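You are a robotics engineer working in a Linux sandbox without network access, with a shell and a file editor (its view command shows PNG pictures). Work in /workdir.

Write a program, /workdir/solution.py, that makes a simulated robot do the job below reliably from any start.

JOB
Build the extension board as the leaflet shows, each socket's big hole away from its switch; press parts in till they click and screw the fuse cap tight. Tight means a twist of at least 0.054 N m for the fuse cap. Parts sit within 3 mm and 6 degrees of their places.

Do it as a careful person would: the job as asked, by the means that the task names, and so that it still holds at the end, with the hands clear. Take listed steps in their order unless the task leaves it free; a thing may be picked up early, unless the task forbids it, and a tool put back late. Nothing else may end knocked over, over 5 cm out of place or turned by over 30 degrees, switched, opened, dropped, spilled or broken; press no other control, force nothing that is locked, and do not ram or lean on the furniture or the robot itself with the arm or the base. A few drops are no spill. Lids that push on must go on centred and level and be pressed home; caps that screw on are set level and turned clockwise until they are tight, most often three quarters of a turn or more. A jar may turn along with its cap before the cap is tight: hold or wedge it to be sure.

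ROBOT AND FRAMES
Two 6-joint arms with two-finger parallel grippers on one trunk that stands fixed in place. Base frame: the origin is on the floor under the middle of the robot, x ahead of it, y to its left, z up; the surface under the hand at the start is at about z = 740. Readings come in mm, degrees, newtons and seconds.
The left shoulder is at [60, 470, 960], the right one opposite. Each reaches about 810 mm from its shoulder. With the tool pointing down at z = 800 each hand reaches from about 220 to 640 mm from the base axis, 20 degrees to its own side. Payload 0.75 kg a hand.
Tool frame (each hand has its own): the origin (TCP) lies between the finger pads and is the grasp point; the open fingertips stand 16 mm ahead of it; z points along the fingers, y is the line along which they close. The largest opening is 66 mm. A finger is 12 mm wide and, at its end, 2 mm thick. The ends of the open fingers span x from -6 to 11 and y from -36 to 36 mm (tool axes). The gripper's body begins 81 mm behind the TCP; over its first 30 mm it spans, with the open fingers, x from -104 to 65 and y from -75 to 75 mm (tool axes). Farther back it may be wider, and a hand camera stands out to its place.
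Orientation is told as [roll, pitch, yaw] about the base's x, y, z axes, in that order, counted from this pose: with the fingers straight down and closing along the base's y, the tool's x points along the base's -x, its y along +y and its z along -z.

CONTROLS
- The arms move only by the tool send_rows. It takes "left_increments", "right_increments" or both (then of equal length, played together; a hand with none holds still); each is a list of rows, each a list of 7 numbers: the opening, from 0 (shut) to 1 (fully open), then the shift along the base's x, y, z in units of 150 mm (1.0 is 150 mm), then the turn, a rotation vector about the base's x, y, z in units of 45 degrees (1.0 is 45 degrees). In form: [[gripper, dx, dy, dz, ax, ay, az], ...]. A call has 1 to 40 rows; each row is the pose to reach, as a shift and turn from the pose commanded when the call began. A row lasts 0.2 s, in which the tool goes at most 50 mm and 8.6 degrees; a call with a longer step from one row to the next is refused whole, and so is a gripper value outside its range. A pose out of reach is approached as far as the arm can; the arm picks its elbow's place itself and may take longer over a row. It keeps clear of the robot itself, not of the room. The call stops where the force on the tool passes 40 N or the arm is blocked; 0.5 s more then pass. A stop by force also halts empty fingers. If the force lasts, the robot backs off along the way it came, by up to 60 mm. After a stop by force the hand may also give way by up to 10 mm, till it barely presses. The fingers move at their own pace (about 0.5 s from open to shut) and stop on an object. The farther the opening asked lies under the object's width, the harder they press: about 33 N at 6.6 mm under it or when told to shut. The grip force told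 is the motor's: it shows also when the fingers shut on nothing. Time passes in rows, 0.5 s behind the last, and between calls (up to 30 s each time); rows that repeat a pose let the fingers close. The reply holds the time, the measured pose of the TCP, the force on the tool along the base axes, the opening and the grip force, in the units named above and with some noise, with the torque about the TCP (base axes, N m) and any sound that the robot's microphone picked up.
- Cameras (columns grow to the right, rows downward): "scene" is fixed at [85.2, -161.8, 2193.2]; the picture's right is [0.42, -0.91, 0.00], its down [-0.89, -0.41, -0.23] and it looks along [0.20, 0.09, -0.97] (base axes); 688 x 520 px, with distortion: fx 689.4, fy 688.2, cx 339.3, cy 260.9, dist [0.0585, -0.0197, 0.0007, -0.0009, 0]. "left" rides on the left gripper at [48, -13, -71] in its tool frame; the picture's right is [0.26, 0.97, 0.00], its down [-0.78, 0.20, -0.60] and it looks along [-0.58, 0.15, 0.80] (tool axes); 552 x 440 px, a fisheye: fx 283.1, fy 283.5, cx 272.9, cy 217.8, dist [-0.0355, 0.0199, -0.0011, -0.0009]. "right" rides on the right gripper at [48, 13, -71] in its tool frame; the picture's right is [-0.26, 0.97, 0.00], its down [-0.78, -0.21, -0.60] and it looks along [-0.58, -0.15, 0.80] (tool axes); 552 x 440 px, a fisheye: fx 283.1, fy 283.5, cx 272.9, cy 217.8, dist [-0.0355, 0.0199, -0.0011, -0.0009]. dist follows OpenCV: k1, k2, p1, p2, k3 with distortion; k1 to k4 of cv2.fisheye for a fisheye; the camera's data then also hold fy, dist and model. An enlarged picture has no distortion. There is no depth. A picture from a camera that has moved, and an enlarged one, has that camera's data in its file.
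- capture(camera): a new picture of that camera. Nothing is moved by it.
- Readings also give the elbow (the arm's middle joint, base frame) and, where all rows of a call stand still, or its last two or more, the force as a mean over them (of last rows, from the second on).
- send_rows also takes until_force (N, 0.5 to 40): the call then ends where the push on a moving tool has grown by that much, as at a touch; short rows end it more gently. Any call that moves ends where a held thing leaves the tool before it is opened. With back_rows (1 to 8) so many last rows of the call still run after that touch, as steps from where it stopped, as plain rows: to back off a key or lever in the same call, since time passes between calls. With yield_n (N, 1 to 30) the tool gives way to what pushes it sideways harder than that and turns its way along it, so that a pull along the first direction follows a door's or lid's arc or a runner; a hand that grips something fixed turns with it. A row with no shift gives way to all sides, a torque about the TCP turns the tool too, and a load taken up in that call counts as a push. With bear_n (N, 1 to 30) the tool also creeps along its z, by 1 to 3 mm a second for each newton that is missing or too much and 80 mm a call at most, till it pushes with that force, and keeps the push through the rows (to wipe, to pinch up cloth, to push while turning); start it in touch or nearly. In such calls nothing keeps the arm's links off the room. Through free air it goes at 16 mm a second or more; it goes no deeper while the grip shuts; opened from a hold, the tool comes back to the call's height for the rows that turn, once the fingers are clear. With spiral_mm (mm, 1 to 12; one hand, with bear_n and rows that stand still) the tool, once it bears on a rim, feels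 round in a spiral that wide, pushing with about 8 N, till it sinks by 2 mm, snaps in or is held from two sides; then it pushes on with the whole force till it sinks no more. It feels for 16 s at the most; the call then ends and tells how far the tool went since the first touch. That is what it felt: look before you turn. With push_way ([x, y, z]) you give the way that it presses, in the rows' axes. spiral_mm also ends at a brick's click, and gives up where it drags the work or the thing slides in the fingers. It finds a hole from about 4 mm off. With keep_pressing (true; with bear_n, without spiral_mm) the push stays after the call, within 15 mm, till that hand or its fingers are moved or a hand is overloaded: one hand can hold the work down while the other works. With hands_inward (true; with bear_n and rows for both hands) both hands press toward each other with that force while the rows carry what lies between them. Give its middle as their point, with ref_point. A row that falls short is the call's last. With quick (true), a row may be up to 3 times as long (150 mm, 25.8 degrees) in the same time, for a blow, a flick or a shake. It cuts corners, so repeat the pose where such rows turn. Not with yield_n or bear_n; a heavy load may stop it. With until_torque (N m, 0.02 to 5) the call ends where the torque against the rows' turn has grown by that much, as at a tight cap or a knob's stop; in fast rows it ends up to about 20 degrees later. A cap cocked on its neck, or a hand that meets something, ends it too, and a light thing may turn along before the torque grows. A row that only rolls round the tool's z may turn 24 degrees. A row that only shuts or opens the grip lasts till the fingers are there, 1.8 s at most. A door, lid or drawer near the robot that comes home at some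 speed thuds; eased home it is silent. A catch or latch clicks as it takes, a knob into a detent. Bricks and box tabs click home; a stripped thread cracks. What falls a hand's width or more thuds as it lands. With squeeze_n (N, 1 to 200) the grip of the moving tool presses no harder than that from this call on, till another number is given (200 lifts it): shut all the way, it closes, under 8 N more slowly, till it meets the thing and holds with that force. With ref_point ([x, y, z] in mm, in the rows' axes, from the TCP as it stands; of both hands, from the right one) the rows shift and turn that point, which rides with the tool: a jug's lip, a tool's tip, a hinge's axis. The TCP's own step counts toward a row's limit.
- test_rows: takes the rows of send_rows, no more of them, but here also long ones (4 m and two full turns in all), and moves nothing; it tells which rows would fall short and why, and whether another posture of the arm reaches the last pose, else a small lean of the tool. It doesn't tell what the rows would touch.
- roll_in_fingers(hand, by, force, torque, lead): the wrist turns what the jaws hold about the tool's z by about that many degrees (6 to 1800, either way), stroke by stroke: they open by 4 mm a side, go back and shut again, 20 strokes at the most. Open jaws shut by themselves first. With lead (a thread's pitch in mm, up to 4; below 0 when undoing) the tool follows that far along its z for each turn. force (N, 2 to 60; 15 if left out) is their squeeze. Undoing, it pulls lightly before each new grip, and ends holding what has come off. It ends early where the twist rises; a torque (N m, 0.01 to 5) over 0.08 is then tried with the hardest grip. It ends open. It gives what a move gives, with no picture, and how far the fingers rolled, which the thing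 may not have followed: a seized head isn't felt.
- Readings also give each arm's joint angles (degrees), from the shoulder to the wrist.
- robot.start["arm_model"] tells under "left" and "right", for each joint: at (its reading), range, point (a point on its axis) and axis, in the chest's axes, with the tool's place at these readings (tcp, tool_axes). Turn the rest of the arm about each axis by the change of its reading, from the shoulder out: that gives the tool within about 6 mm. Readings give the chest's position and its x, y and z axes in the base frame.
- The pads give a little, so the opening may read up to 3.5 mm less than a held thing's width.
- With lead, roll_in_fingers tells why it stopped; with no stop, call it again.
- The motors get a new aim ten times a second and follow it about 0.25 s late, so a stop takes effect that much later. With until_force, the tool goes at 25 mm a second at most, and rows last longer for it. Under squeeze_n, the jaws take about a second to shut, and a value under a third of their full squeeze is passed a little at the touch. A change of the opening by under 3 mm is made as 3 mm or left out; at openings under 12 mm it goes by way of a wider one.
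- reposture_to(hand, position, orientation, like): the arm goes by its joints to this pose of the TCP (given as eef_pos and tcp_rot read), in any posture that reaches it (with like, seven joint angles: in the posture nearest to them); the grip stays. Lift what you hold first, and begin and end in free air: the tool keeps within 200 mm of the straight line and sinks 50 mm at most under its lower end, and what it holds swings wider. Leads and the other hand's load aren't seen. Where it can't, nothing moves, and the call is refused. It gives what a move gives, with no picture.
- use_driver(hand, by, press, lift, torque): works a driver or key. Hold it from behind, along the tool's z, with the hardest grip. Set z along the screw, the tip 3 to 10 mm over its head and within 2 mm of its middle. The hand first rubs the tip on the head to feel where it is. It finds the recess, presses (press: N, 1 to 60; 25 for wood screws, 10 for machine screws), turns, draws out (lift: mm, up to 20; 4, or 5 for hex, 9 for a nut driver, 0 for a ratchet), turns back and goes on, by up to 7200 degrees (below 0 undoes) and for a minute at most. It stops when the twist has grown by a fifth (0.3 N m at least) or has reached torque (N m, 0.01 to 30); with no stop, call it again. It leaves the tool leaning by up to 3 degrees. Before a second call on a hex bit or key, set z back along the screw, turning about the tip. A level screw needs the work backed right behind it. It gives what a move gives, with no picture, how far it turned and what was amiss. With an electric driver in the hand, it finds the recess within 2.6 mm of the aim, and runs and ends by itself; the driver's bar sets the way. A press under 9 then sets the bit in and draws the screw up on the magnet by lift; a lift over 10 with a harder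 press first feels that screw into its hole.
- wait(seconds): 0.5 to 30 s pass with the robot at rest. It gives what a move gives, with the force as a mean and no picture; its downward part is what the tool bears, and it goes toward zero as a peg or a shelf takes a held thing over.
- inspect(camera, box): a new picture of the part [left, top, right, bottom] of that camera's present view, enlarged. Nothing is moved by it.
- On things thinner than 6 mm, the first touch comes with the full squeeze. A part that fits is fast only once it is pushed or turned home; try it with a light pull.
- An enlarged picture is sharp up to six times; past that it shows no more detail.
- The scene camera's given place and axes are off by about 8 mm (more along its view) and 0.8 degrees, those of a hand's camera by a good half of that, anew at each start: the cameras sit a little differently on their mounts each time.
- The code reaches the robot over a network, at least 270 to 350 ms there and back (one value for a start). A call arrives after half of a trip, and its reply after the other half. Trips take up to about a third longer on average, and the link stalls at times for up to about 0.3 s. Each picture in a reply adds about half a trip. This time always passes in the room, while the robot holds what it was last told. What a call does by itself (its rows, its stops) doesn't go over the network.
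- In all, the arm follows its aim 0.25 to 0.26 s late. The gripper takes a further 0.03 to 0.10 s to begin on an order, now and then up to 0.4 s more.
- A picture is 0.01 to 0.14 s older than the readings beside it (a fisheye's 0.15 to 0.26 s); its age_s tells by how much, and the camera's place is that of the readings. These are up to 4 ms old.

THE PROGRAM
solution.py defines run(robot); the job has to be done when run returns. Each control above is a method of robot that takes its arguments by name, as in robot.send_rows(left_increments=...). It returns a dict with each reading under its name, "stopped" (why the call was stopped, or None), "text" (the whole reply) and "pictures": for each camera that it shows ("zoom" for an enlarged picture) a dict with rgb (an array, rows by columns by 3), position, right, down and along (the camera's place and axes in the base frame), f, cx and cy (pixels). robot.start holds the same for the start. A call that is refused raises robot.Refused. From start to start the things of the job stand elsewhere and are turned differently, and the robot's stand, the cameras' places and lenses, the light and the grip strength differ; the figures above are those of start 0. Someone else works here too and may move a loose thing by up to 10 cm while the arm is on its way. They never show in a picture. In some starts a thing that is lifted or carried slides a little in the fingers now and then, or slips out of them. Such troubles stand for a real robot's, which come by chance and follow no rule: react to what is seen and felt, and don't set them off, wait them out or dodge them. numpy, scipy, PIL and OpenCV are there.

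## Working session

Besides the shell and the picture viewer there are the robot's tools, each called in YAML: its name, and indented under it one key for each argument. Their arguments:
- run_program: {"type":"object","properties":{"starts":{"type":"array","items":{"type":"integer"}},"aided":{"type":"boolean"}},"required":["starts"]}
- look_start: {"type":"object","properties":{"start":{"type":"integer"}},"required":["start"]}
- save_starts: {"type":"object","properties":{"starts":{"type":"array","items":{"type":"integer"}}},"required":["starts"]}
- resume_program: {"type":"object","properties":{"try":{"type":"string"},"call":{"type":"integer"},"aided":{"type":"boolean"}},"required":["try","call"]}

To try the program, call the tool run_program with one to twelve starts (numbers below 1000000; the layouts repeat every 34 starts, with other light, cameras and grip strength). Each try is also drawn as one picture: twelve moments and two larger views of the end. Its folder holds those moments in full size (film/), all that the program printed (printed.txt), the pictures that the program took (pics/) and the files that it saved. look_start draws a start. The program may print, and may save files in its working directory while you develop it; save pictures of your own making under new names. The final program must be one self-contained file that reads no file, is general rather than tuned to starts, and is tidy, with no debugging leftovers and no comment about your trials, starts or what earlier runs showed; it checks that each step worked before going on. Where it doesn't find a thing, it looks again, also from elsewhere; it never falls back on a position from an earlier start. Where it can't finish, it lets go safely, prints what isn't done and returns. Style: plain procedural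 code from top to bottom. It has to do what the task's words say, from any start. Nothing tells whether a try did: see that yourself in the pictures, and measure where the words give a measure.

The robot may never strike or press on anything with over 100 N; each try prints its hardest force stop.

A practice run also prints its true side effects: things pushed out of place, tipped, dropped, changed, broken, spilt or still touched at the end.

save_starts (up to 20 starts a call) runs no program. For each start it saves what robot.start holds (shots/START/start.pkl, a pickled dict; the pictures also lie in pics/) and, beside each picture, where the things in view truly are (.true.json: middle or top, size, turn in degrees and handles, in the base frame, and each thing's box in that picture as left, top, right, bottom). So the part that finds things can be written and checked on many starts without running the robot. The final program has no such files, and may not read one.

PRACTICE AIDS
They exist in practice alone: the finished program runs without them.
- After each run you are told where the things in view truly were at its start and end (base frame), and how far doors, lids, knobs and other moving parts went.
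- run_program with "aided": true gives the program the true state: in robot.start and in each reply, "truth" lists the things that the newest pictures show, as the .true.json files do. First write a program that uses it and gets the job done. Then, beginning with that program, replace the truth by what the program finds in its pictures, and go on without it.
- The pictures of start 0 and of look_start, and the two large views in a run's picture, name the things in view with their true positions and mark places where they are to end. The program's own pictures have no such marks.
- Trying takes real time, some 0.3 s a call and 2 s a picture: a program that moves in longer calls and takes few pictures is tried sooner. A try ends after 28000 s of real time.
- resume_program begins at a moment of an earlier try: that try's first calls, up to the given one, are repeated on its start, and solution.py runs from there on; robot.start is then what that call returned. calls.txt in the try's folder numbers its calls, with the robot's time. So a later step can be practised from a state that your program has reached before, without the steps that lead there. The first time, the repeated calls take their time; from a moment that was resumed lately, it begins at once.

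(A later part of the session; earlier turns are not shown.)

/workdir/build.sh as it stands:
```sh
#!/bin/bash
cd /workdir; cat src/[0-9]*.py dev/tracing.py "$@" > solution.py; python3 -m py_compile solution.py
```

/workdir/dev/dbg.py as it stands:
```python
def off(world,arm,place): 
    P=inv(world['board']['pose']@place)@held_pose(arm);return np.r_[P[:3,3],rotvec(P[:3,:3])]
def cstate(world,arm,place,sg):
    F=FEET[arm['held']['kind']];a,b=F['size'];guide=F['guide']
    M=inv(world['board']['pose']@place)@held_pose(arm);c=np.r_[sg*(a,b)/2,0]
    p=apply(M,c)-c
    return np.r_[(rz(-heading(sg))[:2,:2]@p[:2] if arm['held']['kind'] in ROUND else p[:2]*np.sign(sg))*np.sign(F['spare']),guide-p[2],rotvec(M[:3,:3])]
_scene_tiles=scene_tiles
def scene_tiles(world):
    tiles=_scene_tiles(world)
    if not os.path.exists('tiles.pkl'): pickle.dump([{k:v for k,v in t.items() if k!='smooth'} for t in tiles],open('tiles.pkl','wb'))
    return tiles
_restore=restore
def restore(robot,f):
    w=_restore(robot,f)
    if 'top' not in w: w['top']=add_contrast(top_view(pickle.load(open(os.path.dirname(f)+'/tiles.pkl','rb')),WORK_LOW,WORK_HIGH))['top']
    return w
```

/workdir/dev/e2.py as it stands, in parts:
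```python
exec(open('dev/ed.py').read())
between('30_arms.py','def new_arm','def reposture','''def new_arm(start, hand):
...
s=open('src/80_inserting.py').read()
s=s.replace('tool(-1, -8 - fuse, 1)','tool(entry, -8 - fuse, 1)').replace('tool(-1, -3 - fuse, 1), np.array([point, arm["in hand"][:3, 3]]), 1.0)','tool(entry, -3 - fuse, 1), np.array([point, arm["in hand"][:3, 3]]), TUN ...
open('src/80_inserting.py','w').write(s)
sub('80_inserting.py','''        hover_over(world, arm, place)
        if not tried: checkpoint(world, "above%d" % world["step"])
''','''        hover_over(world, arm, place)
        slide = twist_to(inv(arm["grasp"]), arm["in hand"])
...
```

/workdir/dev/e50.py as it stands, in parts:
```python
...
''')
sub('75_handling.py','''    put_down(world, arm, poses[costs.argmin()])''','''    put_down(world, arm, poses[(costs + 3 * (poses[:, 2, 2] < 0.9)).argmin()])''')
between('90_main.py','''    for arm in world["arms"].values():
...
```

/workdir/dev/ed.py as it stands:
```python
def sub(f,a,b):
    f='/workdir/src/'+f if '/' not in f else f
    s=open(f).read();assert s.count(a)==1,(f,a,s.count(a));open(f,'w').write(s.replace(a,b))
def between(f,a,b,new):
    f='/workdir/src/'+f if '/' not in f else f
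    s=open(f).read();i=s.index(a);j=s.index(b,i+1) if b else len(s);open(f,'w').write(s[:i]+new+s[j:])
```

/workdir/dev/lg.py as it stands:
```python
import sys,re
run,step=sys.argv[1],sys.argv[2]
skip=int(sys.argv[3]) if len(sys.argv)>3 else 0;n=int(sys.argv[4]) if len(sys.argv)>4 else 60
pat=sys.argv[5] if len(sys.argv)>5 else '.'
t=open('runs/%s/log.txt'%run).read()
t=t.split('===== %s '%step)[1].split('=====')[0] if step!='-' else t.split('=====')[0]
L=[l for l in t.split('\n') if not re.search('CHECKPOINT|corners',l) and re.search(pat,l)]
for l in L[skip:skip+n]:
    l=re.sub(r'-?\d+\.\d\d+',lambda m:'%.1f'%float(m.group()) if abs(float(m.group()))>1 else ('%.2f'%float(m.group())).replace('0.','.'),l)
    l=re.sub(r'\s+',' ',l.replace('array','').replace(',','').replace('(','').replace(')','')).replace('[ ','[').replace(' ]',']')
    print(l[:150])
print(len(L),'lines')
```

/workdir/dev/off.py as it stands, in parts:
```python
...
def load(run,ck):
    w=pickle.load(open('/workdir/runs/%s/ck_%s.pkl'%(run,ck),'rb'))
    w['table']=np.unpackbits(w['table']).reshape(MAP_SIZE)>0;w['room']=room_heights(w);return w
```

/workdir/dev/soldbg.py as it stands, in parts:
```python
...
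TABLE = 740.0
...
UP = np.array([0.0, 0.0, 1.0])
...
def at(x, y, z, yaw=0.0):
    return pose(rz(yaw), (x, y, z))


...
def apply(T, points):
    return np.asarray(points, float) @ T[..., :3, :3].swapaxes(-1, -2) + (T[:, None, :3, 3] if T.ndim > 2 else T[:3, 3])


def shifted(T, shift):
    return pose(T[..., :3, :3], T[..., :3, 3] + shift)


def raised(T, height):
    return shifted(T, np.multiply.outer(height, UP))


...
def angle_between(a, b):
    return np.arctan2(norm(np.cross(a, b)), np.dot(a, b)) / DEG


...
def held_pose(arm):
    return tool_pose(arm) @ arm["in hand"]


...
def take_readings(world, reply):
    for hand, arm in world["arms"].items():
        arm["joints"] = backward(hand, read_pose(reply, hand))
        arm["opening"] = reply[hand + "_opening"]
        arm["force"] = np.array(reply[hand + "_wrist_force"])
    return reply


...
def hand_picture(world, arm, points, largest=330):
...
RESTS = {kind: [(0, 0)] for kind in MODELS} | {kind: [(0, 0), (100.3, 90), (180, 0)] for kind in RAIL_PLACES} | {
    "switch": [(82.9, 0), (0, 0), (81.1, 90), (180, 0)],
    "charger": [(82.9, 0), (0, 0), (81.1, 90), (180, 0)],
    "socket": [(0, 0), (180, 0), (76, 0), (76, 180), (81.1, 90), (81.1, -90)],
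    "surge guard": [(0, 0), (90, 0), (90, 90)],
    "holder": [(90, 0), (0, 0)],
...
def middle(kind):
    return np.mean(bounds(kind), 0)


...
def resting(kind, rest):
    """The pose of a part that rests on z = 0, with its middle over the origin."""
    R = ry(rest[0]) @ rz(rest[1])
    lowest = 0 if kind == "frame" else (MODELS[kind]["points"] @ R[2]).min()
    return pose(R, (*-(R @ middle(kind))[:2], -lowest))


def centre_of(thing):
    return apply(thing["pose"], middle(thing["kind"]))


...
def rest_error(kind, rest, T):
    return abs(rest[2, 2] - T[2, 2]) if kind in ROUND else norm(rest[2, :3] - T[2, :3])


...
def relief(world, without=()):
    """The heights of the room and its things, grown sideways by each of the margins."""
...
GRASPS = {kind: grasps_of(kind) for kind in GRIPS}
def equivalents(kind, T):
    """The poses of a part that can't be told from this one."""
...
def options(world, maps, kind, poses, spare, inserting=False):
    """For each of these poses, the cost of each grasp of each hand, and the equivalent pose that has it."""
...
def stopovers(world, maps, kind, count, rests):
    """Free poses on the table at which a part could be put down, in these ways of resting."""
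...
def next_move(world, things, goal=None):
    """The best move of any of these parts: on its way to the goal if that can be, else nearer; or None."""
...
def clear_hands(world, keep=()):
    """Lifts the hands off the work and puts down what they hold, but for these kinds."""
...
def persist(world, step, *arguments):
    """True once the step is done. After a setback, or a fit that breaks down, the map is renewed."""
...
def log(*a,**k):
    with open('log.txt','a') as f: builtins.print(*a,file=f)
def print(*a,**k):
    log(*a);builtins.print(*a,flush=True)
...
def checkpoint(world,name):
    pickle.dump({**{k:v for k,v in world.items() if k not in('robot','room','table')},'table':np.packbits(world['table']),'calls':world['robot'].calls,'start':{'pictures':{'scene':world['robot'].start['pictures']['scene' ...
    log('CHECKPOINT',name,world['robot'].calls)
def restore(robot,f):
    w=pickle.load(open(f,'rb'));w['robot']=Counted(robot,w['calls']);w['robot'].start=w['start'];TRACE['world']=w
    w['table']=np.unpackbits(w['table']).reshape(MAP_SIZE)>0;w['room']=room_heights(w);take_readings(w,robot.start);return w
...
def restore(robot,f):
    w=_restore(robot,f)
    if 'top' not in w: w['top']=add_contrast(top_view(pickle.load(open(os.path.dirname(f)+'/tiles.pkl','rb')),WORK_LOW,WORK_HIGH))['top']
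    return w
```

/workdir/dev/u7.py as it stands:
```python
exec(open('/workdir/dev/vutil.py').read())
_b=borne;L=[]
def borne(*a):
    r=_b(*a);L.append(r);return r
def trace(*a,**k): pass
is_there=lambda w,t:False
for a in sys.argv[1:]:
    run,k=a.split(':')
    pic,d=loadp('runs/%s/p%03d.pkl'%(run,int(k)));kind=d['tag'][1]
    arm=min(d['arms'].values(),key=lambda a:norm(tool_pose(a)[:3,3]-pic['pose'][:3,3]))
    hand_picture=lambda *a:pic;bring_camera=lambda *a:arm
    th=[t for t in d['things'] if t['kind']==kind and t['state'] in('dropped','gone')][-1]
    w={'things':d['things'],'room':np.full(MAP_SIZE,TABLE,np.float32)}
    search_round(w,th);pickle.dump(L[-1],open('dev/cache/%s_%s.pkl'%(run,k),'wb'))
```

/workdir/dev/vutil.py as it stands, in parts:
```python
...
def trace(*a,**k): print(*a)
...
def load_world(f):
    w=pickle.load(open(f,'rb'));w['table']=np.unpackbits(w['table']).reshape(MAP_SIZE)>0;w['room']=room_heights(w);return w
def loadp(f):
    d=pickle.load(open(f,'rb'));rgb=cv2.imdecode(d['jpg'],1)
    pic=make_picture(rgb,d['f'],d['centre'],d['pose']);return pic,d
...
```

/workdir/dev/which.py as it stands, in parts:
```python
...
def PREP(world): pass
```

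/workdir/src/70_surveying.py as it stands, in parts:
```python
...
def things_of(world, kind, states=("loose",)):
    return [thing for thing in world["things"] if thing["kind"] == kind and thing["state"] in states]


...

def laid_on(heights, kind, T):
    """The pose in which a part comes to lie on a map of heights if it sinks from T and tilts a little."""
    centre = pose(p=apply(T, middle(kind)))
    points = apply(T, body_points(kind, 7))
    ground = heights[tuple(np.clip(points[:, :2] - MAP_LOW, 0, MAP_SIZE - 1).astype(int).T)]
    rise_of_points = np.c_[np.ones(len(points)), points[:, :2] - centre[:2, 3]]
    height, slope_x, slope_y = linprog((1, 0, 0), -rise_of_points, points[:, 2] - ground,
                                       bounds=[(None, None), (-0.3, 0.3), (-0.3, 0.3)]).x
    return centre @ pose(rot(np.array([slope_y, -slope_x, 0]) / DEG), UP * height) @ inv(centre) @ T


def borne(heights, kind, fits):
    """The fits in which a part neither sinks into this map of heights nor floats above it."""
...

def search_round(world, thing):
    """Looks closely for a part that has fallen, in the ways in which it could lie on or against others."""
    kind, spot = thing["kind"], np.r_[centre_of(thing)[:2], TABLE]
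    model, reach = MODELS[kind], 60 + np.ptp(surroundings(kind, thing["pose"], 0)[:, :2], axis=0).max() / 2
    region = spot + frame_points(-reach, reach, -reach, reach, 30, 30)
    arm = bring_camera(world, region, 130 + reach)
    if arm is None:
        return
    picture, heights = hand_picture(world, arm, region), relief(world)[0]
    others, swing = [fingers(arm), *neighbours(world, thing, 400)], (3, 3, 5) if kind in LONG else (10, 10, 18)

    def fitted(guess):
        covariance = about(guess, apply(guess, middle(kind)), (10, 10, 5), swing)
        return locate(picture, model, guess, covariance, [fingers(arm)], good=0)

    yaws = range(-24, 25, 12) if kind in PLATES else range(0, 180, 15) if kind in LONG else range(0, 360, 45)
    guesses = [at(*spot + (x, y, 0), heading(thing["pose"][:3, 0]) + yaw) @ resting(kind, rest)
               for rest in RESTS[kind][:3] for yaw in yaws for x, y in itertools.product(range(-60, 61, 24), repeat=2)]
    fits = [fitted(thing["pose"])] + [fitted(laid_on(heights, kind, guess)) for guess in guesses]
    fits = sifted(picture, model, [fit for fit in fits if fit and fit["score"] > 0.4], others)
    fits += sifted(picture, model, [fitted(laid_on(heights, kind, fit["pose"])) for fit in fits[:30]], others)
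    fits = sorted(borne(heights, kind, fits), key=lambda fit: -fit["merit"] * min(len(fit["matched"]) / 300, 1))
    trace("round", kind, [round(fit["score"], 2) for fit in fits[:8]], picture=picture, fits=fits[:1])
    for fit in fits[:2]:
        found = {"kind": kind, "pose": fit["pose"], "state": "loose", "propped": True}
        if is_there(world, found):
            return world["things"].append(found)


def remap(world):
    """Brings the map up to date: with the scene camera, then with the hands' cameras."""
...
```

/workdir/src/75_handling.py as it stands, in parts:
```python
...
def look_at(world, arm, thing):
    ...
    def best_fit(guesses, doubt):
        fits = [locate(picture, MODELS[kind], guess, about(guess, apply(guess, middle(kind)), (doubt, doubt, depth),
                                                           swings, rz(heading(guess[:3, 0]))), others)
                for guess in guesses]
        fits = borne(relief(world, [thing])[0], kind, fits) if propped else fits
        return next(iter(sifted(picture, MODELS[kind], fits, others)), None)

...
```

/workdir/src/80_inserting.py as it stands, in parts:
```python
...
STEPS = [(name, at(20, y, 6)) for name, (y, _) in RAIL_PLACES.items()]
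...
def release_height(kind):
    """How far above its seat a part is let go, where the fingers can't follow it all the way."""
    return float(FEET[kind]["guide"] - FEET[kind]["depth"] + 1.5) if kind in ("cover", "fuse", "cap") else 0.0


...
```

```bash
cd /workdir; cat > dev/r_p.py <<'E'
def run(robot):
    d,ck,p,calls,step,last,state=RESUME
    world=restore(robot,'/workdir/runs/%s/ck_%s.pkl'%(d,ck))
    Q=pickle.load(open('/workdir/runs/%s/p%03d.pkl'%(d,p),'rb'))
    world['things']=Q['things'];world['board']=next(t for t in Q['things'] if t['kind']=='shell')
    for h,a in world['arms'].items(): a.update(Q['arms'][h])
    world['robot'].calls=calls
    take_readings(world,robot.start)
    for a in world['arms'].values():
        if a['held']:
            t=a['held'];t['pose'],t['state'],a['held']=held_pose(a),'dropped',None
            a.update(aim=a['joints'],target=a['joints'],way=np.zeros(6),unsure=True)
    PREP(world)
    t0=time.time();clear_hands(world);remap(world);log('remap took',time.time()-t0)
    for number,(kind,place) in list(enumerate(STEPS))[step:last+1]:
        world['step']=number;trace('=====',number,kind)
        if not persist(world,fit_part,kind,place): print('not done',kind);break
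        checkpoint(world,'done%d'%number)
    persist(world,withdraw)
E
cat > dev/u8.py <<'E'
exec(open('/workdir/dev/vutil.py').read())
for f in sorted(glob.glob('dev/cache/*.pkl')):
    fits=pickle.load(open(f,'rb'));run,k=f[10:-4].rsplit('_',1);kind=pickle.load(open('runs/%s/p%03d.pkl'%(run,int(k)),'rb'))['tag'][1]
    print(run,k,kind,len(fits))
    for wgt in (0,.15,.25):
        err=lambda T:min(rest_error(kind,resting(kind,r),E) for r in RESTS[kind] for E in equivalents(kind,T))
        F=sorted(fits,key=lambda fit:wgt*err(fit['pose'])-fit["merit"] * min(len(fit["matched"]) / 300, 1))
        print('   ',wgt,' | '.join('%.2f %s %s'%(f['merit'],apply(f['pose'],middle(kind)).round(),f['pose'][2,:3].round(1)) for f in F[:2]))
E
sleep 120; ls dev/cache | wc -l; python3 dev/u8.py
```

```text
11
062_start67 108 socket 106
    0 0.89 [502.  30. 796.] [0.2 0.2 1. ] | 0.89 [502.  30. 796.] [0.2 0.2 1. ]
    0.15 0.89 [502.  30. 796.] [0.2 0.2 1. ] | 0.89 [502.  30. 796.] [0.2 0.2 1. ]
    0.25 0.89 [502.  30. 796.] [0.2 0.2 1. ] | 0.89 [502.  30. 796.] [0.2 0.2 1. ]
064_start98 165 socket 143
    0 0.85 [479. 100. 797.] [-0.1 -0.3  1. ] | 0.84 [479. 100. 798.] [-0.1 -0.3  0.9]
    0.15 0.85 [479. 100. 797.] [-0.1 -0.3  1. ] | 0.84 [479. 100. 796.] [-0.1 -0.3  1. ]
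    0.25 0.85 [479. 100. 797.] [-0.1 -0.3  1. ] | 0.84 [479. 100. 796.] [-0.1 -0.3  1. ]
065_start48 35 live rail 121
    0 0.67 [407.  61. 779.] [ 0.1 -0.1 -1. ] | 0.66 [410.  58. 783.] [-0.  -0.1 -1. ]
    0.15 0.67 [407.  61. 779.] [ 0.1 -0.1 -1. ] | 0.66 [410.  58. 783.] [-0.  -0.1 -1. ]
    0.25 0.66 [410.  58. 783.] [-0.  -0.1 -1. ] | 0.67 [407.  61. 779.] [ 0.1 -0.1 -1. ]
065_start49 201 cover 76
    0 0.87 [404.   6. 760.] [-0.1 -0.   1. ] | 0.87 [403.   5. 760.] [-0.1 -0.   1. ]
    0.15 0.87 [404.   6. 760.] [-0.1 -0.   1. ] | 0.87 [403.   5. 760.] [-0.1 -0.   1. ]
    0.25 0.87 [404.   6. 760.] [-0.1 -0.   1. ] | 0.87 [403.   5. 760.] [-0.1 -0.   1. ]
065_start51 249 cap 14
    0 0.34 [431. 290. 753.] [ 0.2 -0.1 -1. ] | 0.34 [431. 290. 753.] [ 0.2  0.  -1. ]
    0.15 0.34 [431. 290. 753.] [ 0.  -0.2 -1. ] | 0.34 [431. 290. 753.] [ 0.1  0.2 -1. ]
    0.25 0.34 [431. 290. 753.] [ 0.  -0.2 -1. ] | 0.34 [431. 290. 753.] [ 0.1  0.2 -1. ]
068_start47 27 neutral rail 183
    0 0.80 [419.  71. 765.] [ 0.  0. -1.] | 0.77 [358.  99. 764.] [ 0.  0. -1.]
    0.15 0.80 [419.  71. 765.] [ 0.  0. -1.] | 0.77 [358.  99. 764.] [ 0.  0. -1.]
    0.25 0.80 [419.  71. 765.] [ 0.  0. -1.] | 0.77 [358.  99. 764.] [ 0.  0. -1.]
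068_start47 41 earth rail 32
    0 0.49 [446.  73. 775.] [-0.1  0.2 -1. ] | 0.47 [445. 118. 775.] [-0.  1.  0.]
    0.15 0.49 [446.  73. 775.] [-0.1  0.2 -1. ] | 0.47 [445. 118. 775.] [-0.  1.  0.]
    0.25 0.46 [441.  67. 762.] [-0.   0.1 -1. ] | 0.49 [446.  73. 775.] [-0.1  0.2 -1. ]
069_start47 82 earth rail 117
    0 0.48 [469. 101. 775.] [ 0.1  1.  -0.2] | 0.48 [470. 122. 774.] [ 0.1  1.  -0.2]
    0.15 0.48 [470. 122. 774.] [ 0.1  1.  -0.2] | 0.48 [469. 101. 775.] [ 0.1  1.  -0.2]
    0.25 0.48 [470. 122. 774.] [ 0.1  1.  -0.2] | 0.48 [469. 101. 775.] [ 0.1  1.  -0.2]
071_start72 76 frame 32
    0 0.46 [436.  85. 778.] [ 0. -0.  1.] | 0.43 [437.  85. 778.] [ 0. -0.  1.]
    0.15 0.46 [436.  85. 778.] [ 0. -0.  1.] | 0.43 [437.  85. 778.] [ 0. -0.  1.]
    0.25 0.46 [436.  85. 778.] [ 0. -0.  1.] | 0.43 [437.  85. 778.] [ 0. -0.  1.]
077_start92 67 surge guard 157
    0 0.81 [ 283. -295.  748.] [-0. -0.  1.] | 0.81 [ 283. -295.  748.] [0. 0. 1.]
    0.15 0.81 [ 283. -295.  748.] [-0. -0.  1.] | 0.81 [ 283. -295.  748.] [0. 0. 1.]
    0.25 0.81 [ 283. -295.  748.] [-0. -0.  1.] | 0.81 [ 283. -295.  748.] [0. 0. 1.]
079_start99 70 charger 85
    0 0.66 [340. 550. 773.] [-1.  -0.2 -0.2] | 0.64 [342. 549. 771.] [-1.  -0.2 -0.2]
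    0.15 0.66 [340. 550. 773.] [-1.  -0.2 -0.2] | 0.64 [342. 549. 771.] [-1.  -0.2 -0.2]
    0.25 0.66 [340. 550. 773.] [-1.  -0.2 -0.2] | 0.64 [342. 549. 771.] [-1.  -0.2 -0.2]
```

```bash
cd /workdir; sleep 150; ls dev/cache | wc -l; pgrep -f u7.py; python3 dev/u8.py | grep -A3 -E "start102|start60"; python3 dev/lg.py 077_start92 3 0 20 'plan|Setb|look|round|found|ROBOT'
```

```text
13
071_start60 62 frame 58
    0 0.50 [458. 174. 779.] [0. 0. 1.] | 0.50 [458. 174. 779.] [0. 0. 1.]
    0.15 0.50 [458. 174. 779.] [0. 0. 1.] | 0.50 [458. 174. 779.] [0. 0. 1.]
    0.25 0.50 [458. 174. 779.] [0. 0. 1.] | 0.50 [458. 174. 779.] [0. 0. 1.]
--
079_start102 55 surge guard 109
    0 0.86 [442. 147. 762.] [0.8 0.2 0.6] | 0.88 [443. 148. 757.] [-0.3  0.2  1. ]
    0.15 0.88 [443. 148. 757.] [-0.3  0.2  1. ] | 0.88 [443. 148. 757.] [ 0.3 -0.2  1. ]
    0.25 0.81 [442. 146. 758.] [0.  0.1 1. ] | 0.81 [442. 146. 758.] [-0.  -0.1  1. ]
[203] plan surge guard right False 3.5 40 50 [274.6 -233.1 740.4] [374.4 -28.7 739.9] tilts [0 0] 
[206] look surge guard None None #62
Setback: the surge guard isn't where it was.
[218] look socket 1.0 [-.06 .05 .08 .15 .19 -.11] #63
[220] look surge guard None None #64
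[227] found {'surge guard': 1} ['surge guard' [286. -279.] .74] #65
[229] look surge guard .41 [-2.3 -12.0 -1.6 .04 0. -5.4] #66
[253] round surge guard [1.0 1.0 .92 .92 .93 .93 .94 .94] #67
[255] look surge guard 1.0 [-.21 -1.3 1.3 -3.6 2.3 -.73] #68
[255] plan surge guard right False 3.6 40 50 [283.9 -296.6 741.2] [376.8 -32.6 739.9] tilts [5 0] 
[257] look surge guard .88 [-.82 1.5 -.34 5.1 2.4 -.06] #69
[270] plan surge guard left True 0.0 40 50 [376.8 -32.6 739.9] [447.2 111.5 746.1] tilts [5 5] 
[273] look surge guard .91 [-1.1 -1.8 .18 .23 .38 -.29] #72
[296] ROBOT send_rows heard: snap
14 lines
```

```bash
cd /workdir; python3 - <<'E'
exec(open('dev/ed.py').read())
sub('70_surveying.py','''    fits = sorted(borne(heights, kind, fits), key=lambda fit: -fit["merit"] * min(len(fit["matched"]) / 300, 1))
''','''    fits = sorted(borne(heights, kind, fits),
                  key=lambda fit: oddness(kind, fit["pose"]) / 4 - fit["merit"] * min(len(fit["matched"]) / 300, 1))
''')
sub('70_surveying.py','''def search_round(world, thing):''','''def oddness(kind, T):
    """How far a pose is from all the ways in which a part rests by itself."""
    return min(rest_error(kind, resting(kind, rest), same) for rest in RESTS[kind] for same in equivalents(kind, T))


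def search_round(world, thing):''')
E
cat > dev/which.py <<'E'
RESUME=('079_start102','done2',54,213,3,3,None)
def PREP(world): pass
E
./build.sh dev/dbg.py dev/which.py dev/r_p.py; sed -n 211,215p runs/079_start102/calls.txt
```

```text
211 523.6 s send_rows
212 523.9 s inspect
213 525.6 s send_rows
214 527.9 s send_rows
215 528.9 s reposture_to
```

resume_program:
  try: "079_start102"
  call: 213

```text
start 102: the program ran to its end; ended at 704 s after 74 calls; force stops 0; side effects: none; picture: runs/080_start102/film.png
truly, at the start (base frame, mm): board shell middle [438.0, 24.0, 757.0], turned -91.0 degrees; earth rail middle [377.0, 322.0, 748.0], turned -67.0 degrees; neutral rail middle [305.0, 364.0, 748.0], turned 87.0 degrees; live rail middle [247.0, 272.0, 748.0], turned 89.0 degrees; surge guard middle [242.0, -253.0, 748.0], turned 26.0 degrees; grid frame middle [564.0, 444.0, 746.0], turned -69.0 degrees; socket module middle [594.0, 174.0, 754.0], turned 115.0 degrees; switch module middle [458.0, -195.0, 751.0], turned 3.0 degrees; socket module middle [311.0, 103.0, 754.0], turned -75.0 degrees; switch module middle [285.0, -402.0, 751.0], turned 12.0 degrees; socket module middle [333.0, 35.0, 754.0], turned 176.0 degrees; switch module middle [342.0, -306.0, 751.0], turned 134.0 degrees; socket module middle [325.0, -158.0, 754.0], turned 103.0 degrees; switch module middle [387.0, -382.0, 751.0], turned -23.0 degrees; charging module middle [303.0, -91.0, 751.0], turned -168.0 degrees; pilot lamp middle [556.0, 267.0, 747.0], turned 33.0 degrees
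truly, at the end (base frame, mm): board shell middle [439.0, 23.0, 757.0], turned -92.0 degrees; earth rail middle [466.0, 2.0, 754.0], turned 88.0 degrees; neutral rail middle [439.0, 3.0, 754.0], turned -92.0 degrees; live rail middle [412.0, 3.0, 754.0], turned -92.0 degrees; cartridge fuse middle [596.0, -76.0, 760.0], turned -77.0 degrees; surge guard middle [442.0, 131.0, 754.0], turned -91.0 degrees; grid frame middle [564.0, 444.0, 746.0], turned -69.0 degrees; socket module middle [594.0, 174.0, 754.0], turned 115.0 degrees; switch module middle [458.0, -195.0, 751.0], turned 3.0 degrees; socket module middle [311.0, 103.0, 754.0], turned -75.0 degrees; switch module middle [285.0, -402.0, 751.0], turned 12.0 degrees; socket module middle [333.0, 35.0, 754.0], turned 176.0 degrees; switch module middle [342.0, -306.0, 751.0], turned 134.0 degrees; socket module middle [325.0, -158.0, 754.0], turned 103.0 degrees; switch module middle [387.0, -382.0, 751.0], turned -23.0 degrees; charging module middle [303.0, -91.0, 751.0], turned -168.0 degrees
```

```bash
cd /workdir; python3 dev/lg.py 080_start102 3 0 30 'plan|Setb|look|round|found|ROBOT|TRIES'; cat > dev/u9.py <<'E'
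exec(open('/workdir/dev/vutil.py').read())
run='079_start93'
w=load_world('runs/%s/ck_done15.pkl'%run)
pic,d=loadp('runs/%s/p207.pkl'%run);w['things']=[t for t in d['things'] if t['kind']!='cover'];w['board']=w['things'][0]
T=laid_on(relief(w)[0],'cover',at(532,135,TABLE,-113.3)@resting('cover',(0,0)))
th={'kind':'cover','pose':raised(T,-2),'state':'loose','propped':True};w['things'].append(th)
m=next_move(w,[th],raised(w['board']['pose']@dict(STEPS)['cover'],release_height('cover')))
print(m and (m['arm']['hand'],m['final'],m['cost'],m['width'],m['to'][:3,3],angle_between(-(m['from']@m['grasp'])[:3,2],UP)))
E
python3 dev/u9.py; cat > dev/which.py <<'E'
RESUME=('079_start93','done15',195,784,16,18,None)
def PREP(world):
    t=things_of(world,'cover',('dropped',))[0];t['pose']=shifted(t['pose'],np.array([461,190,924])-centre_of(t))
E
./build.sh dev/dbg.py dev/which.py dev/r_p.py
```

```text
[234] plan surge guard left True 1.6 40 50 [443.7 145.1 749.0] [441.8 146.2 746.2] tilts [9 5] 
[237] look surge guard .88 [1.5 .25 1.4 1.9 -1.4 .15] #3
[278] TRIES surge guard 2 
[282] ROBOT send_rows heard: snap
4 lines
('left', True, np.float64(0.028289180442993726), np.float64(56.8), array([434.43, 179.02, 790.88]), np.float64(5.873115741195425))
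```

```bash
cd /workdir; sed -i "s/^T=laid_on(relief(w)\[0\]/print(laid_on(relief(w)[0],'cover',at(532,135,TABLE,-113.3)@resting('cover',(0,0)))[2]);T=laid_on(relief({**w,'room':w['room']*0+TABLE})[0]/" dev/u9.py; echo "print(T[2],bool(borne(relief(w,[th])[0],'cover',[th])))" >> dev/u9.py; python3 dev/u9.py
```

```text
[  0.04  -0.09   0.99 788.43]
('left', False, np.float64(5.895094756899357), np.float64(56.8), array([429.94, 465.68, 740.  ]), np.float64(31.294949094386567))
[  0.13  -0.27   0.96 779.03] False
```

```bash
cd /workdir; python3 - <<'E'
exec(open('dev/ed.py').read())
sub('70_surveying.py','''def laid_on(heights, kind, T):''','''def ground(world, thing):
    """The heights of all else on the table that a part could lie on."""
    return relief({**world, "room": TABLE}, [thing])[0]


def laid_on(heights, kind, T):''')
sub('70_surveying.py','hand_picture(world, arm, region), relief(world)[0]','hand_picture(world, arm, region), ground(world, thing)')
sub('75_handling.py','borne(relief(world, [thing])[0], kind, fits)','borne(ground(world, thing), kind, fits)')
E
./build.sh dev/dbg.py dev/which.py dev/r_p.py; grep -n "relief(world" src/70* src/75*
```

```text
src/75_handling.py:173:    thing, maps = arm["held"], relief(world)
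```

resume_program:
  try: "079_start93"
  call: 784

```text
start 93: the program ran to its end; ended at 2281 s after 241 calls; force stops 0; side effects: none; picture: runs/081_start93/film.png
truly, at the start (base frame, mm): board shell middle [435.0, 180.0, 757.0], turned -90.0 degrees; earth rail middle [361.0, 487.0, 748.0], turned -89.0 degrees; neutral rail middle [312.0, 405.0, 748.0], turned -90.0 degrees; live rail middle [261.0, 490.0, 748.0], turned -98.0 degrees; cartridge fuse middle [572.0, 163.0, 760.0], turned -102.0 degrees; surge guard middle [368.0, -69.0, 748.0], turned 167.0 degrees; grid frame middle [478.0, 509.0, 746.0], turned -97.0 degrees; socket module middle [241.0, 339.0, 754.0], turned -7.0 degrees; switch module middle [328.0, 163.0, 751.0], turned 21.0 degrees; socket module middle [263.0, 235.0, 754.0], turned 129.0 degrees; switch module middle [253.0, -309.0, 751.0], turned 163.0 degrees; socket module middle [323.0, 69.0, 754.0], turned -89.0 degrees; switch module middle [285.0, -236.0, 751.0], turned -32.0 degrees; socket module middle [293.0, -9.0, 754.0], turned 129.0 degrees; switch module middle [336.0, -340.0, 751.0], turned 73.0 degrees; charging module middle [347.0, -240.0, 751.0], turned -48.0 degrees
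truly, at the end (base frame, mm): board shell middle [443.0, 179.0, 757.0], turned -89.0 degrees; earth rail middle [470.0, 160.0, 754.0], turned -89.0 degrees; neutral rail middle [443.0, 159.0, 754.0], turned 91.0 degrees; live rail middle [416.0, 159.0, 754.0], turned 91.0 degrees; surge guard middle [440.0, 287.0, 754.0], turned 91.0 degrees; grid frame middle [443.0, 179.0, 775.0], turned -89.0 degrees; socket module middle [469.0, 80.0, 778.0], turned -88.0 degrees; switch module middle [411.0, 234.0, 778.0], turned 91.0 degrees; socket module middle [468.0, 132.0, 778.0], turned -89.0 degrees; switch module middle [415.0, 78.0, 778.0], turned -88.0 degrees; socket module middle [465.0, 236.0, 778.0], turned -89.0 degrees; switch module middle [414.0, 130.0, 778.0], turned 91.0 degrees; socket module middle [467.0, 184.0, 778.0], turned -89.0 degrees; switch module middle [413.0, 182.0, 778.0], turned 90.0 degrees; charging module middle [464.0, 286.0, 778.0], turned 91.0 degrees; pilot lamp middle [411.0, 264.0, 779.0], turned -164.0 degrees
```

```bash
cd /workdir; grep -E "plan|Setb|look|round|found|ROBOT|TRIES|=====|remap|not done" runs/081_start93/log.txt | cut -c1-170
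```

```text
[796] look block 0.62 [ 2.3  -0.16  0.12 -0.13  0.    0.22] #1
[802] round cover [(0.95), (0.93), (0.93), (0.92), (0.93), (0.92), (0.93), (0.92)] #2
[805] look cover 0.93 [ 0.22 -0.39 -0.19 -0.18 -0.27  0.05] #3
remap took 71.271155834198
[805] ===== 16 cover 
[805] plan cover left False 5.4 56.8 66 [530.62 135.77 777.73] [429.94 465.68 740.  ] tilts [26, 15] 
[810] look cover 0.85 [ 0.43 -0.22 -0.14  0.12  0.37 -0.05] #4
[827] plan cover left True 0.0 56.8 66 [429.94 465.68 740.  ] [434.43 179.02 790.88] tilts [0, 0] 
[832] look cover 0.82 [-0.52 -0.55  0.25  0.1  -0.04 -0.01] #7
[887] TRIES cover 2 
[898] ROBOT send_rows heard: snap
[900] ===== 17 fuse 
[900] plan fuse left True 0.0 6 16 [565.7  163.51 744.24] [406.   291.85 788.75] tilts [5, 5] 
[903] look block 0.88 [ 0.31  0.32  0.07 -0.06 -0.36 -0.01] #25
[921] TRIES fuse 1 
[924] ===== 18 cap 
[924] plan cap right False 3.5 22.3 32 [ 250.56 -105.79  740.  ] [351.1    2.89 740.  ] tilts [0, 0] 
[927] look cap 0.81 [-2.61 -1.39 -0.36 -0.52  0.15 -5.23] #35
[940] plan cap left True 0.0 22.3 32 [351.1    2.89 740.  ] [406.19 291.67 797.93] tilts [0, 0] 
[943] look cap 0.97 [ 3.55  2.89 -0.19 -0.42 -0.13  2.29] #38
[963] TRIES cap 1 
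[1001] ROBOT send_rows stopped in row 31 (left hand): the torque grew by the amount asked; the commanded pose is now the measured one
[1014] ROBOT send_rows stopped in row 7 (left hand): the torque grew by the amount asked; the commanded pose is now the measured one
```

View /workdir/runs/081_start93/film.png

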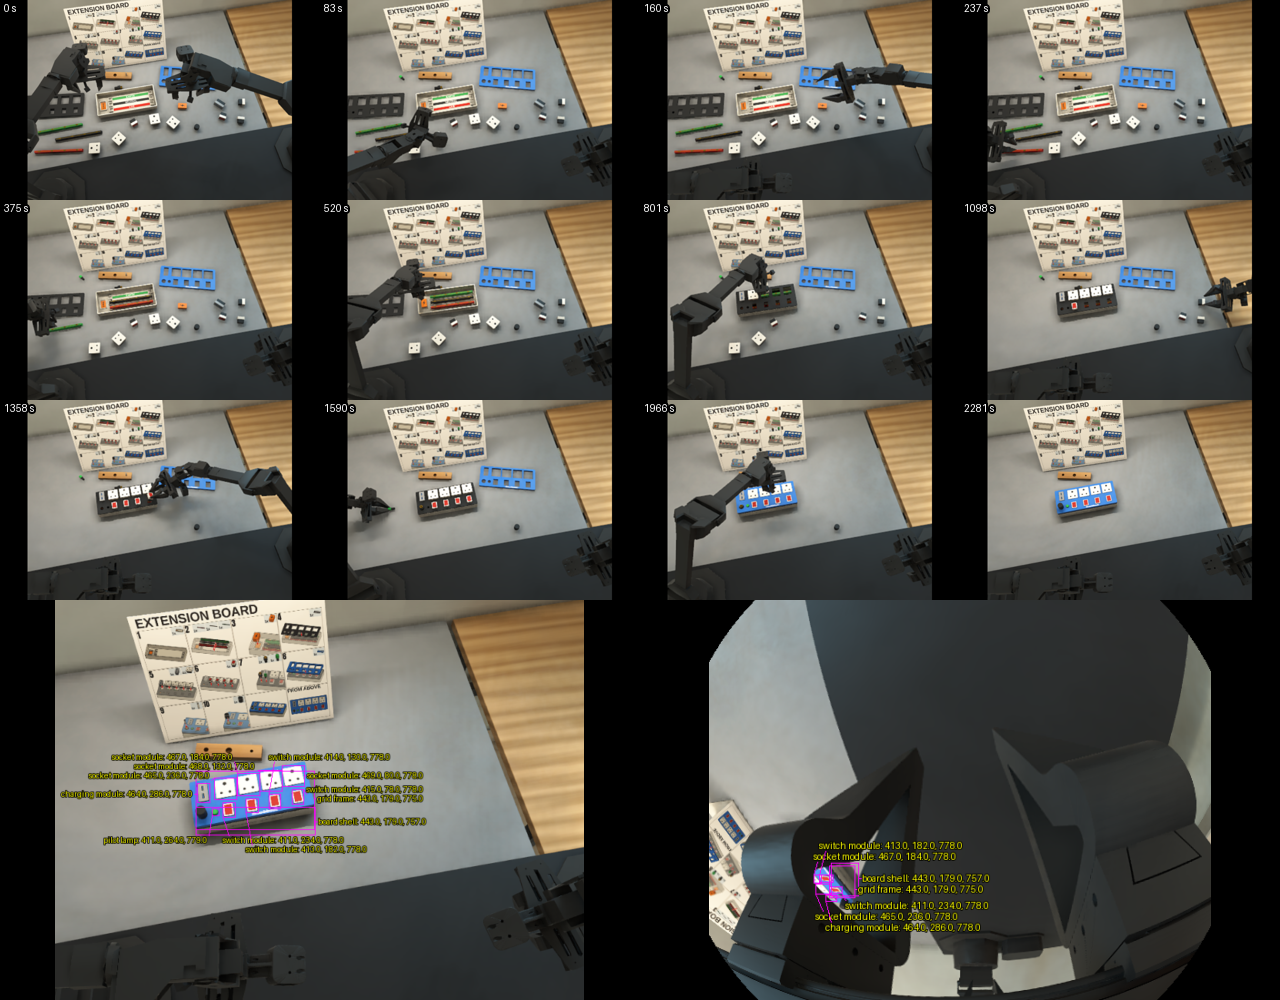

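```bash
cd /workdir; cat > dev/u10.py <<'E'
exec(open('/workdir/dev/vutil.py').read())
def trace(*a,**k): pass
run=sys.argv[1]
for kind,ck in (('switch','done9'),('charger','done4'),('socket','done5'),('holder','done13'),('lamp','done14'),('cap','done17'),('surge guard','done2')):
  for rest in RESTS[kind][1:]:
    out=[]
    for spot in ((300,-30,20),(330,330,100)):
        w=load_world('runs/%s/ck_%s.pkl'%(run,ck));w['things']=[t for t in w['things'] if t['state']=='seated' or t['kind'] in('shell','block','cover')]
        th={'kind':kind,'pose':at(spot[0],spot[1],TABLE,spot[2])@resting(kind,rest),'state':'loose'};w['things'].append(th)
        goal=raised(w['board']['pose']@dict(STEPS)[kind],release_height(kind));seq=[]
        for _ in range(6):
            m=next_move(w,[th],goal)
            if not m: seq.append('NONE');break
            seq.append('%s%.0f:%.1f'%(m['arm']['hand'][0],m['cost'],m['to'][2,2]));th['pose']=m['to']
            if m['final']: break
        else: seq.append('LOOP')
        out.append(' '.join(seq))
    print(kind,rest,' || '.join(out),flush=True)
E
time timeout 560 python3 dev/u10.py 079_start95
```

```text
switch (0, 0) r1:1.0 || l1:1.0
switch (81.1, 90) r7:0.2 r3:1.0 || l6:1.0
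switch (180, 0) l1:-1.0 l1:-1.0 l1:-1.0 l1:-1.0 l1:-1.0 l1:-1.0 LOOP || l1:-1.0 l1:-1.0 l1:-1.0 l1:-1.0 l1:-1.0 l1:-1.0 LOOP
charger (0, 0) l0:1.0 || l0:1.0
charger (81.1, 90) l7:1.0 l0:1.0 || l7:1.0
charger (180, 0) r15:0.2 l5:1.0 || l19:-1.0 l14:0.2 l4:1.0
socket (180, 0) r15:0.2 l4:1.0 || l18:-1.0 l14:0.2 l4:1.0
socket (76, 0) l5:1.0 || l4:1.0
socket (76, 180) r6:1.0 || l6:0.2 r2:1.0
socket (81.1, 90) r7:1.0 r1:1.0 || l7:1.0 r1:1.0
socket (81.1, -90) r6:0.2 r3:1.0 || l5:1.0
holder (0, 0) l0:1.0 || l0:1.0
lamp (0, 0) l0:1.0 || l0:1.0
lamp (180, 0) r15:0.0 r7:1.0 l0:1.0 || l15:0.0 l7:1.0 l0:1.0
cap (90, 0) r11:0.0 r7:1.0 l0:1.0 || l7:1.0 l0:1.0
cap (180, 0) l17:0.0 l7:1.0 l0:1.0 || l15:0.0 l7:1.0 l0:1.0
surge guard (90, 0) l10:1.0 l0:1.0 || l7:1.0 l0:1.0
surge guard (90, 90) l9:1.0 l0:1.0 || l7:1.0 l0:1.0
real	1m23.288s
user	1m38.276s
sys	0m0.888s
```

```bash
cd /workdir; cat > dev/u11.py <<'E'
exec(open('/workdir/dev/vutil.py').read())
w=load_world('runs/079_start95/ck_done9.pkl');w['things']=[t for t in w['things'] if t['state']=='seated' or t['kind'] in('shell',)]
maps=relief(w)
for kind in ('switch','charger'):
  G=GRASPS[kind];n=len(G['poses']);res={}
  for rest in RESTS[kind]:
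    poses=stopovers(w,maps,kind,100,[resting(kind,rest)])
    c=options(w,maps,kind,poses,5)[0].min(0);res[rest]=np.minimum(c[:n],c[n:])
  for k in range(n):
    P=G['poses'][k];tilt=angle_between(-P[:3,2],UP)
    if 115<tilt<150: print(kind,G['widths'][k],round(tilt),P[:3,2].round(1),P[:3,0].round(1),P[:3,3].round(1),[round(res[r][k],1) for r in RESTS[kind]]) if np.isfinite(res[(180,0)][k]) and k%2==0 else 0
E
python3 dev/u11.py | sed 's/np.float64//g' | head -60
```

```text
switch 30 145 [0.6 0.  0.8] [ 0.8  0.  -0.6] [-7.6  0.  13. ] [(inf), (inf), (inf), (1.0)]
switch 30 140 [0.6 0.  0.8] [ 0.8  0.  -0.6] [-8.3  0.  13.7] [(inf), (inf), (inf), (1.3)]
switch 30 130 [-0.8  0.   0.6] [0.6 0.  0.8] [ 5.7  0.  11.1] [(inf), (inf), (inf), (2.6)]
switch 30 135 [-0.7  0.   0.7] [0.7 0.  0.7] [ 4.9  0.  10.6] [(inf), (inf), (inf), (1.7)]
switch 30 140 [-0.6  0.   0.8] [0.8 0.  0.6] [ 4.3  0.  10.1] [(inf), (inf), (inf), (1.3)]
switch 30 145 [-0.6  0.   0.8] [0.8 0.  0.6] [3.5 0.  9.8] [(inf), (inf), (inf), (1.0)]
switch 22 145 [0.  0.6 0.8] [ 0.   0.8 -0.6] [-0.  -6.8 13. ] [(inf), (inf), (inf), (1.0)]
switch 22 140 [0.  0.6 0.8] [ 0.   0.8 -0.6] [-0.  -7.3 13.7] [(inf), (inf), (inf), (1.3)]
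switch 22 130 [-0.  -0.8  0.6] [0.  0.6 0.8] [ 0.   5.6 11.1] [(inf), (inf), (inf), (2.6)]
switch 22 135 [-0.  -0.7  0.7] [0.  0.7 0.7] [ 0.   4.9 10.6] [(inf), (inf), (inf), (1.7)]
switch 22 140 [-0.  -0.6  0.8] [0.  0.8 0.6] [ 0.   4.3 10.1] [(inf), (inf), (inf), (1.3)]
switch 22 145 [-0.  -0.6  0.8] [0.  0.8 0.6] [0.  3.5 9.8] [(inf), (inf), (inf), (1.0)]
charger 45 145 [0.6 0.  0.8] [ 0.8  0.  -0.6] [-7.6  0.  12.2] [(inf), (inf), (inf), (1.0)]
charger 45 140 [0.6 0.  0.8] [ 0.8  0.  -0.6] [-8.3  0.  12.9] [(inf), (inf), (inf), (1.3)]
charger 45 130 [-0.8  0.   0.6] [0.6 0.  0.8] [ 5.7  0.  10.3] [(inf), (inf), (inf), (2.6)]
charger 45 135 [-0.7  0.   0.7] [0.7 0.  0.7] [4.9 0.  9.8] [(inf), (inf), (inf), (1.7)]
charger 45 140 [-0.6  0.   0.8] [0.8 0.  0.6] [4.3 0.  9.3] [(inf), (inf), (inf), (1.3)]
charger 45 145 [-0.6  0.   0.8] [0.8 0.  0.6] [3.5 0.  9. ] [(inf), (inf), (inf), (1.0)]
charger 22 145 [0.  0.6 0.8] [ 0.   0.8 -0.6] [-0.  -6.8 12.2] [(inf), (inf), (inf), (1.0)]
charger 22 140 [0.  0.6 0.8] [ 0.   0.8 -0.6] [-0.  -7.3 12.9] [(inf), (inf), (inf), (1.3)]
charger 22 130 [-0.  -0.8  0.6] [0.  0.6 0.8] [ 0.   5.6 10.3] [(inf), (inf), (3.7), (2.6)]
charger 22 135 [-0.  -0.7  0.7] [0.  0.7 0.7] [0.  4.9 9.8] [(inf), (inf), (inf), (1.7)]
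charger 22 140 [-0.  -0.6  0.8] [0.  0.8 0.6] [0.  4.3 9.3] [(inf), (inf), (inf), (1.3)]
charger 22 145 [-0.  -0.6  0.8] [0.  0.8 0.6] [0.  3.5 9. ] [(inf), (inf), (inf), (1.0)]
```

```bash
cd /workdir; ls; wc -l src/*; cat build.sh; ls runs 2>/dev/null | tail -5; ls dev
```

```text
__pycache__
build.sh
dev
mont.py
pics
runs
shots
solution.py
src
src_049
src_bak_061
src_bak_064
src_bak_066
src_bak_070
src_bak_073
src_bak_077
src_bak_079
src_old
start0
v
   128 src/00_base.py
    88 src/10_shapes.py
   106 src/15_parts.py
   288 src/20_vision.py
   141 src/30_arms.py
   106 src/40_looking.py
   241 src/45_finding.py
    95 src/50_clearance.py
   184 src/55_moving.py
    70 src/60_calibrating.py
   244 src/65_planning.py
   200 src/70_surveying.py
   235 src/75_handling.py
   340 src/80_inserting.py
    95 src/85_screwing.py
   124 src/90_main.py
  2685 total
#!/bin/bash
cd /workdir; cat src/[0-9]*.py dev/tracing.py "$@" > solution.py; python3 -m py_compile solution.py
079_start95
079_start96
079_start99
080_start102
081_start93
a1.pkl
a1.py
a2.py
a3.py
a4.py
a5.py
a6.py
a7.py
a8.py
a9.py
an1.py
an2.py
an3.py
an4.py
b1.py
b2.py
b3.py
bundle.py
bundle2.py
cache
calls.py
cov2.py
cov_tip.py
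dbg.py
dbg_moves.py
dropper.py
e1.py
e10.py
e11.py
e12.py
e13.py
e14.py
e15.py
e16.py
e17.py
e18.py
e19.py
e2.py
e20.py
e21.py
e22.py
e23.py
e24.py
e25.py
e26.py
e27.py
e28.py
e29.py
e3.py
e30.py
e31.py
e32.py
e4.py
e5.py
e50.py
e51.py
e52.py
e53.py
e6.py
e7.py
e8.py
e9.py
ed.py
f1.py
f2.py
f3.py
g1.py
g2.py
g3.py
handeye.pkl
ins.py
kin0.py
lg.py
m.py
off.py
par.sh
poke.py
r1.py
r_ck.py
r_drop.py
r_first.py
r_fric.py
r_p.py
r_peck.py
r_rail.py
r_res.py
r_under.py
s1.py
s2.py
s3.py
s4.py
s5.py
soldbg.py
strip.py
sum.sh
t1.py
t10.py
t11.py
t12.py
t13.py
t14.py
t15.py
t16.py
t17.py
t2.py
t3.py
t4.py
t5.py
t50.py
t51.py
t52.py
t53.py
t54.py
t55.py
t56.py
t6.py
t60.py
t61.py
t62.py
t63.py
t64.py
t65.py
t66.py
t67.py
t7.py
t70.py
t71.py
t8.py
t9.py
t_alias.py
t_cap.py
t_cap2.py
t_cap3.py
t_cap4.py
t_cap5.py
t_col.py
t_disc.py
t_hand.py
t_look.py
t_roll.py
t_round.py
t_seat.py
t_share.py
t_up2.py
t_up3.py
t_upside.py
t_x.py
tilt.py
tracing.py
u1.py
u10.py
u11.py
u2.py
u3.py
u4.py
u5.py
u6.py
u7.py
u8.py
u9.py
undef.py
util.py
v1.py
vutil.py
which.py
world0.pkl
world1.pkl
world11.pkl
world14.pkl
world17.pkl
world24.pkl
world25.pkl
world31.pkl
world32.pkl
world4.pkl
world8.pkl
world9.pkl
x1.py
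z.py
```

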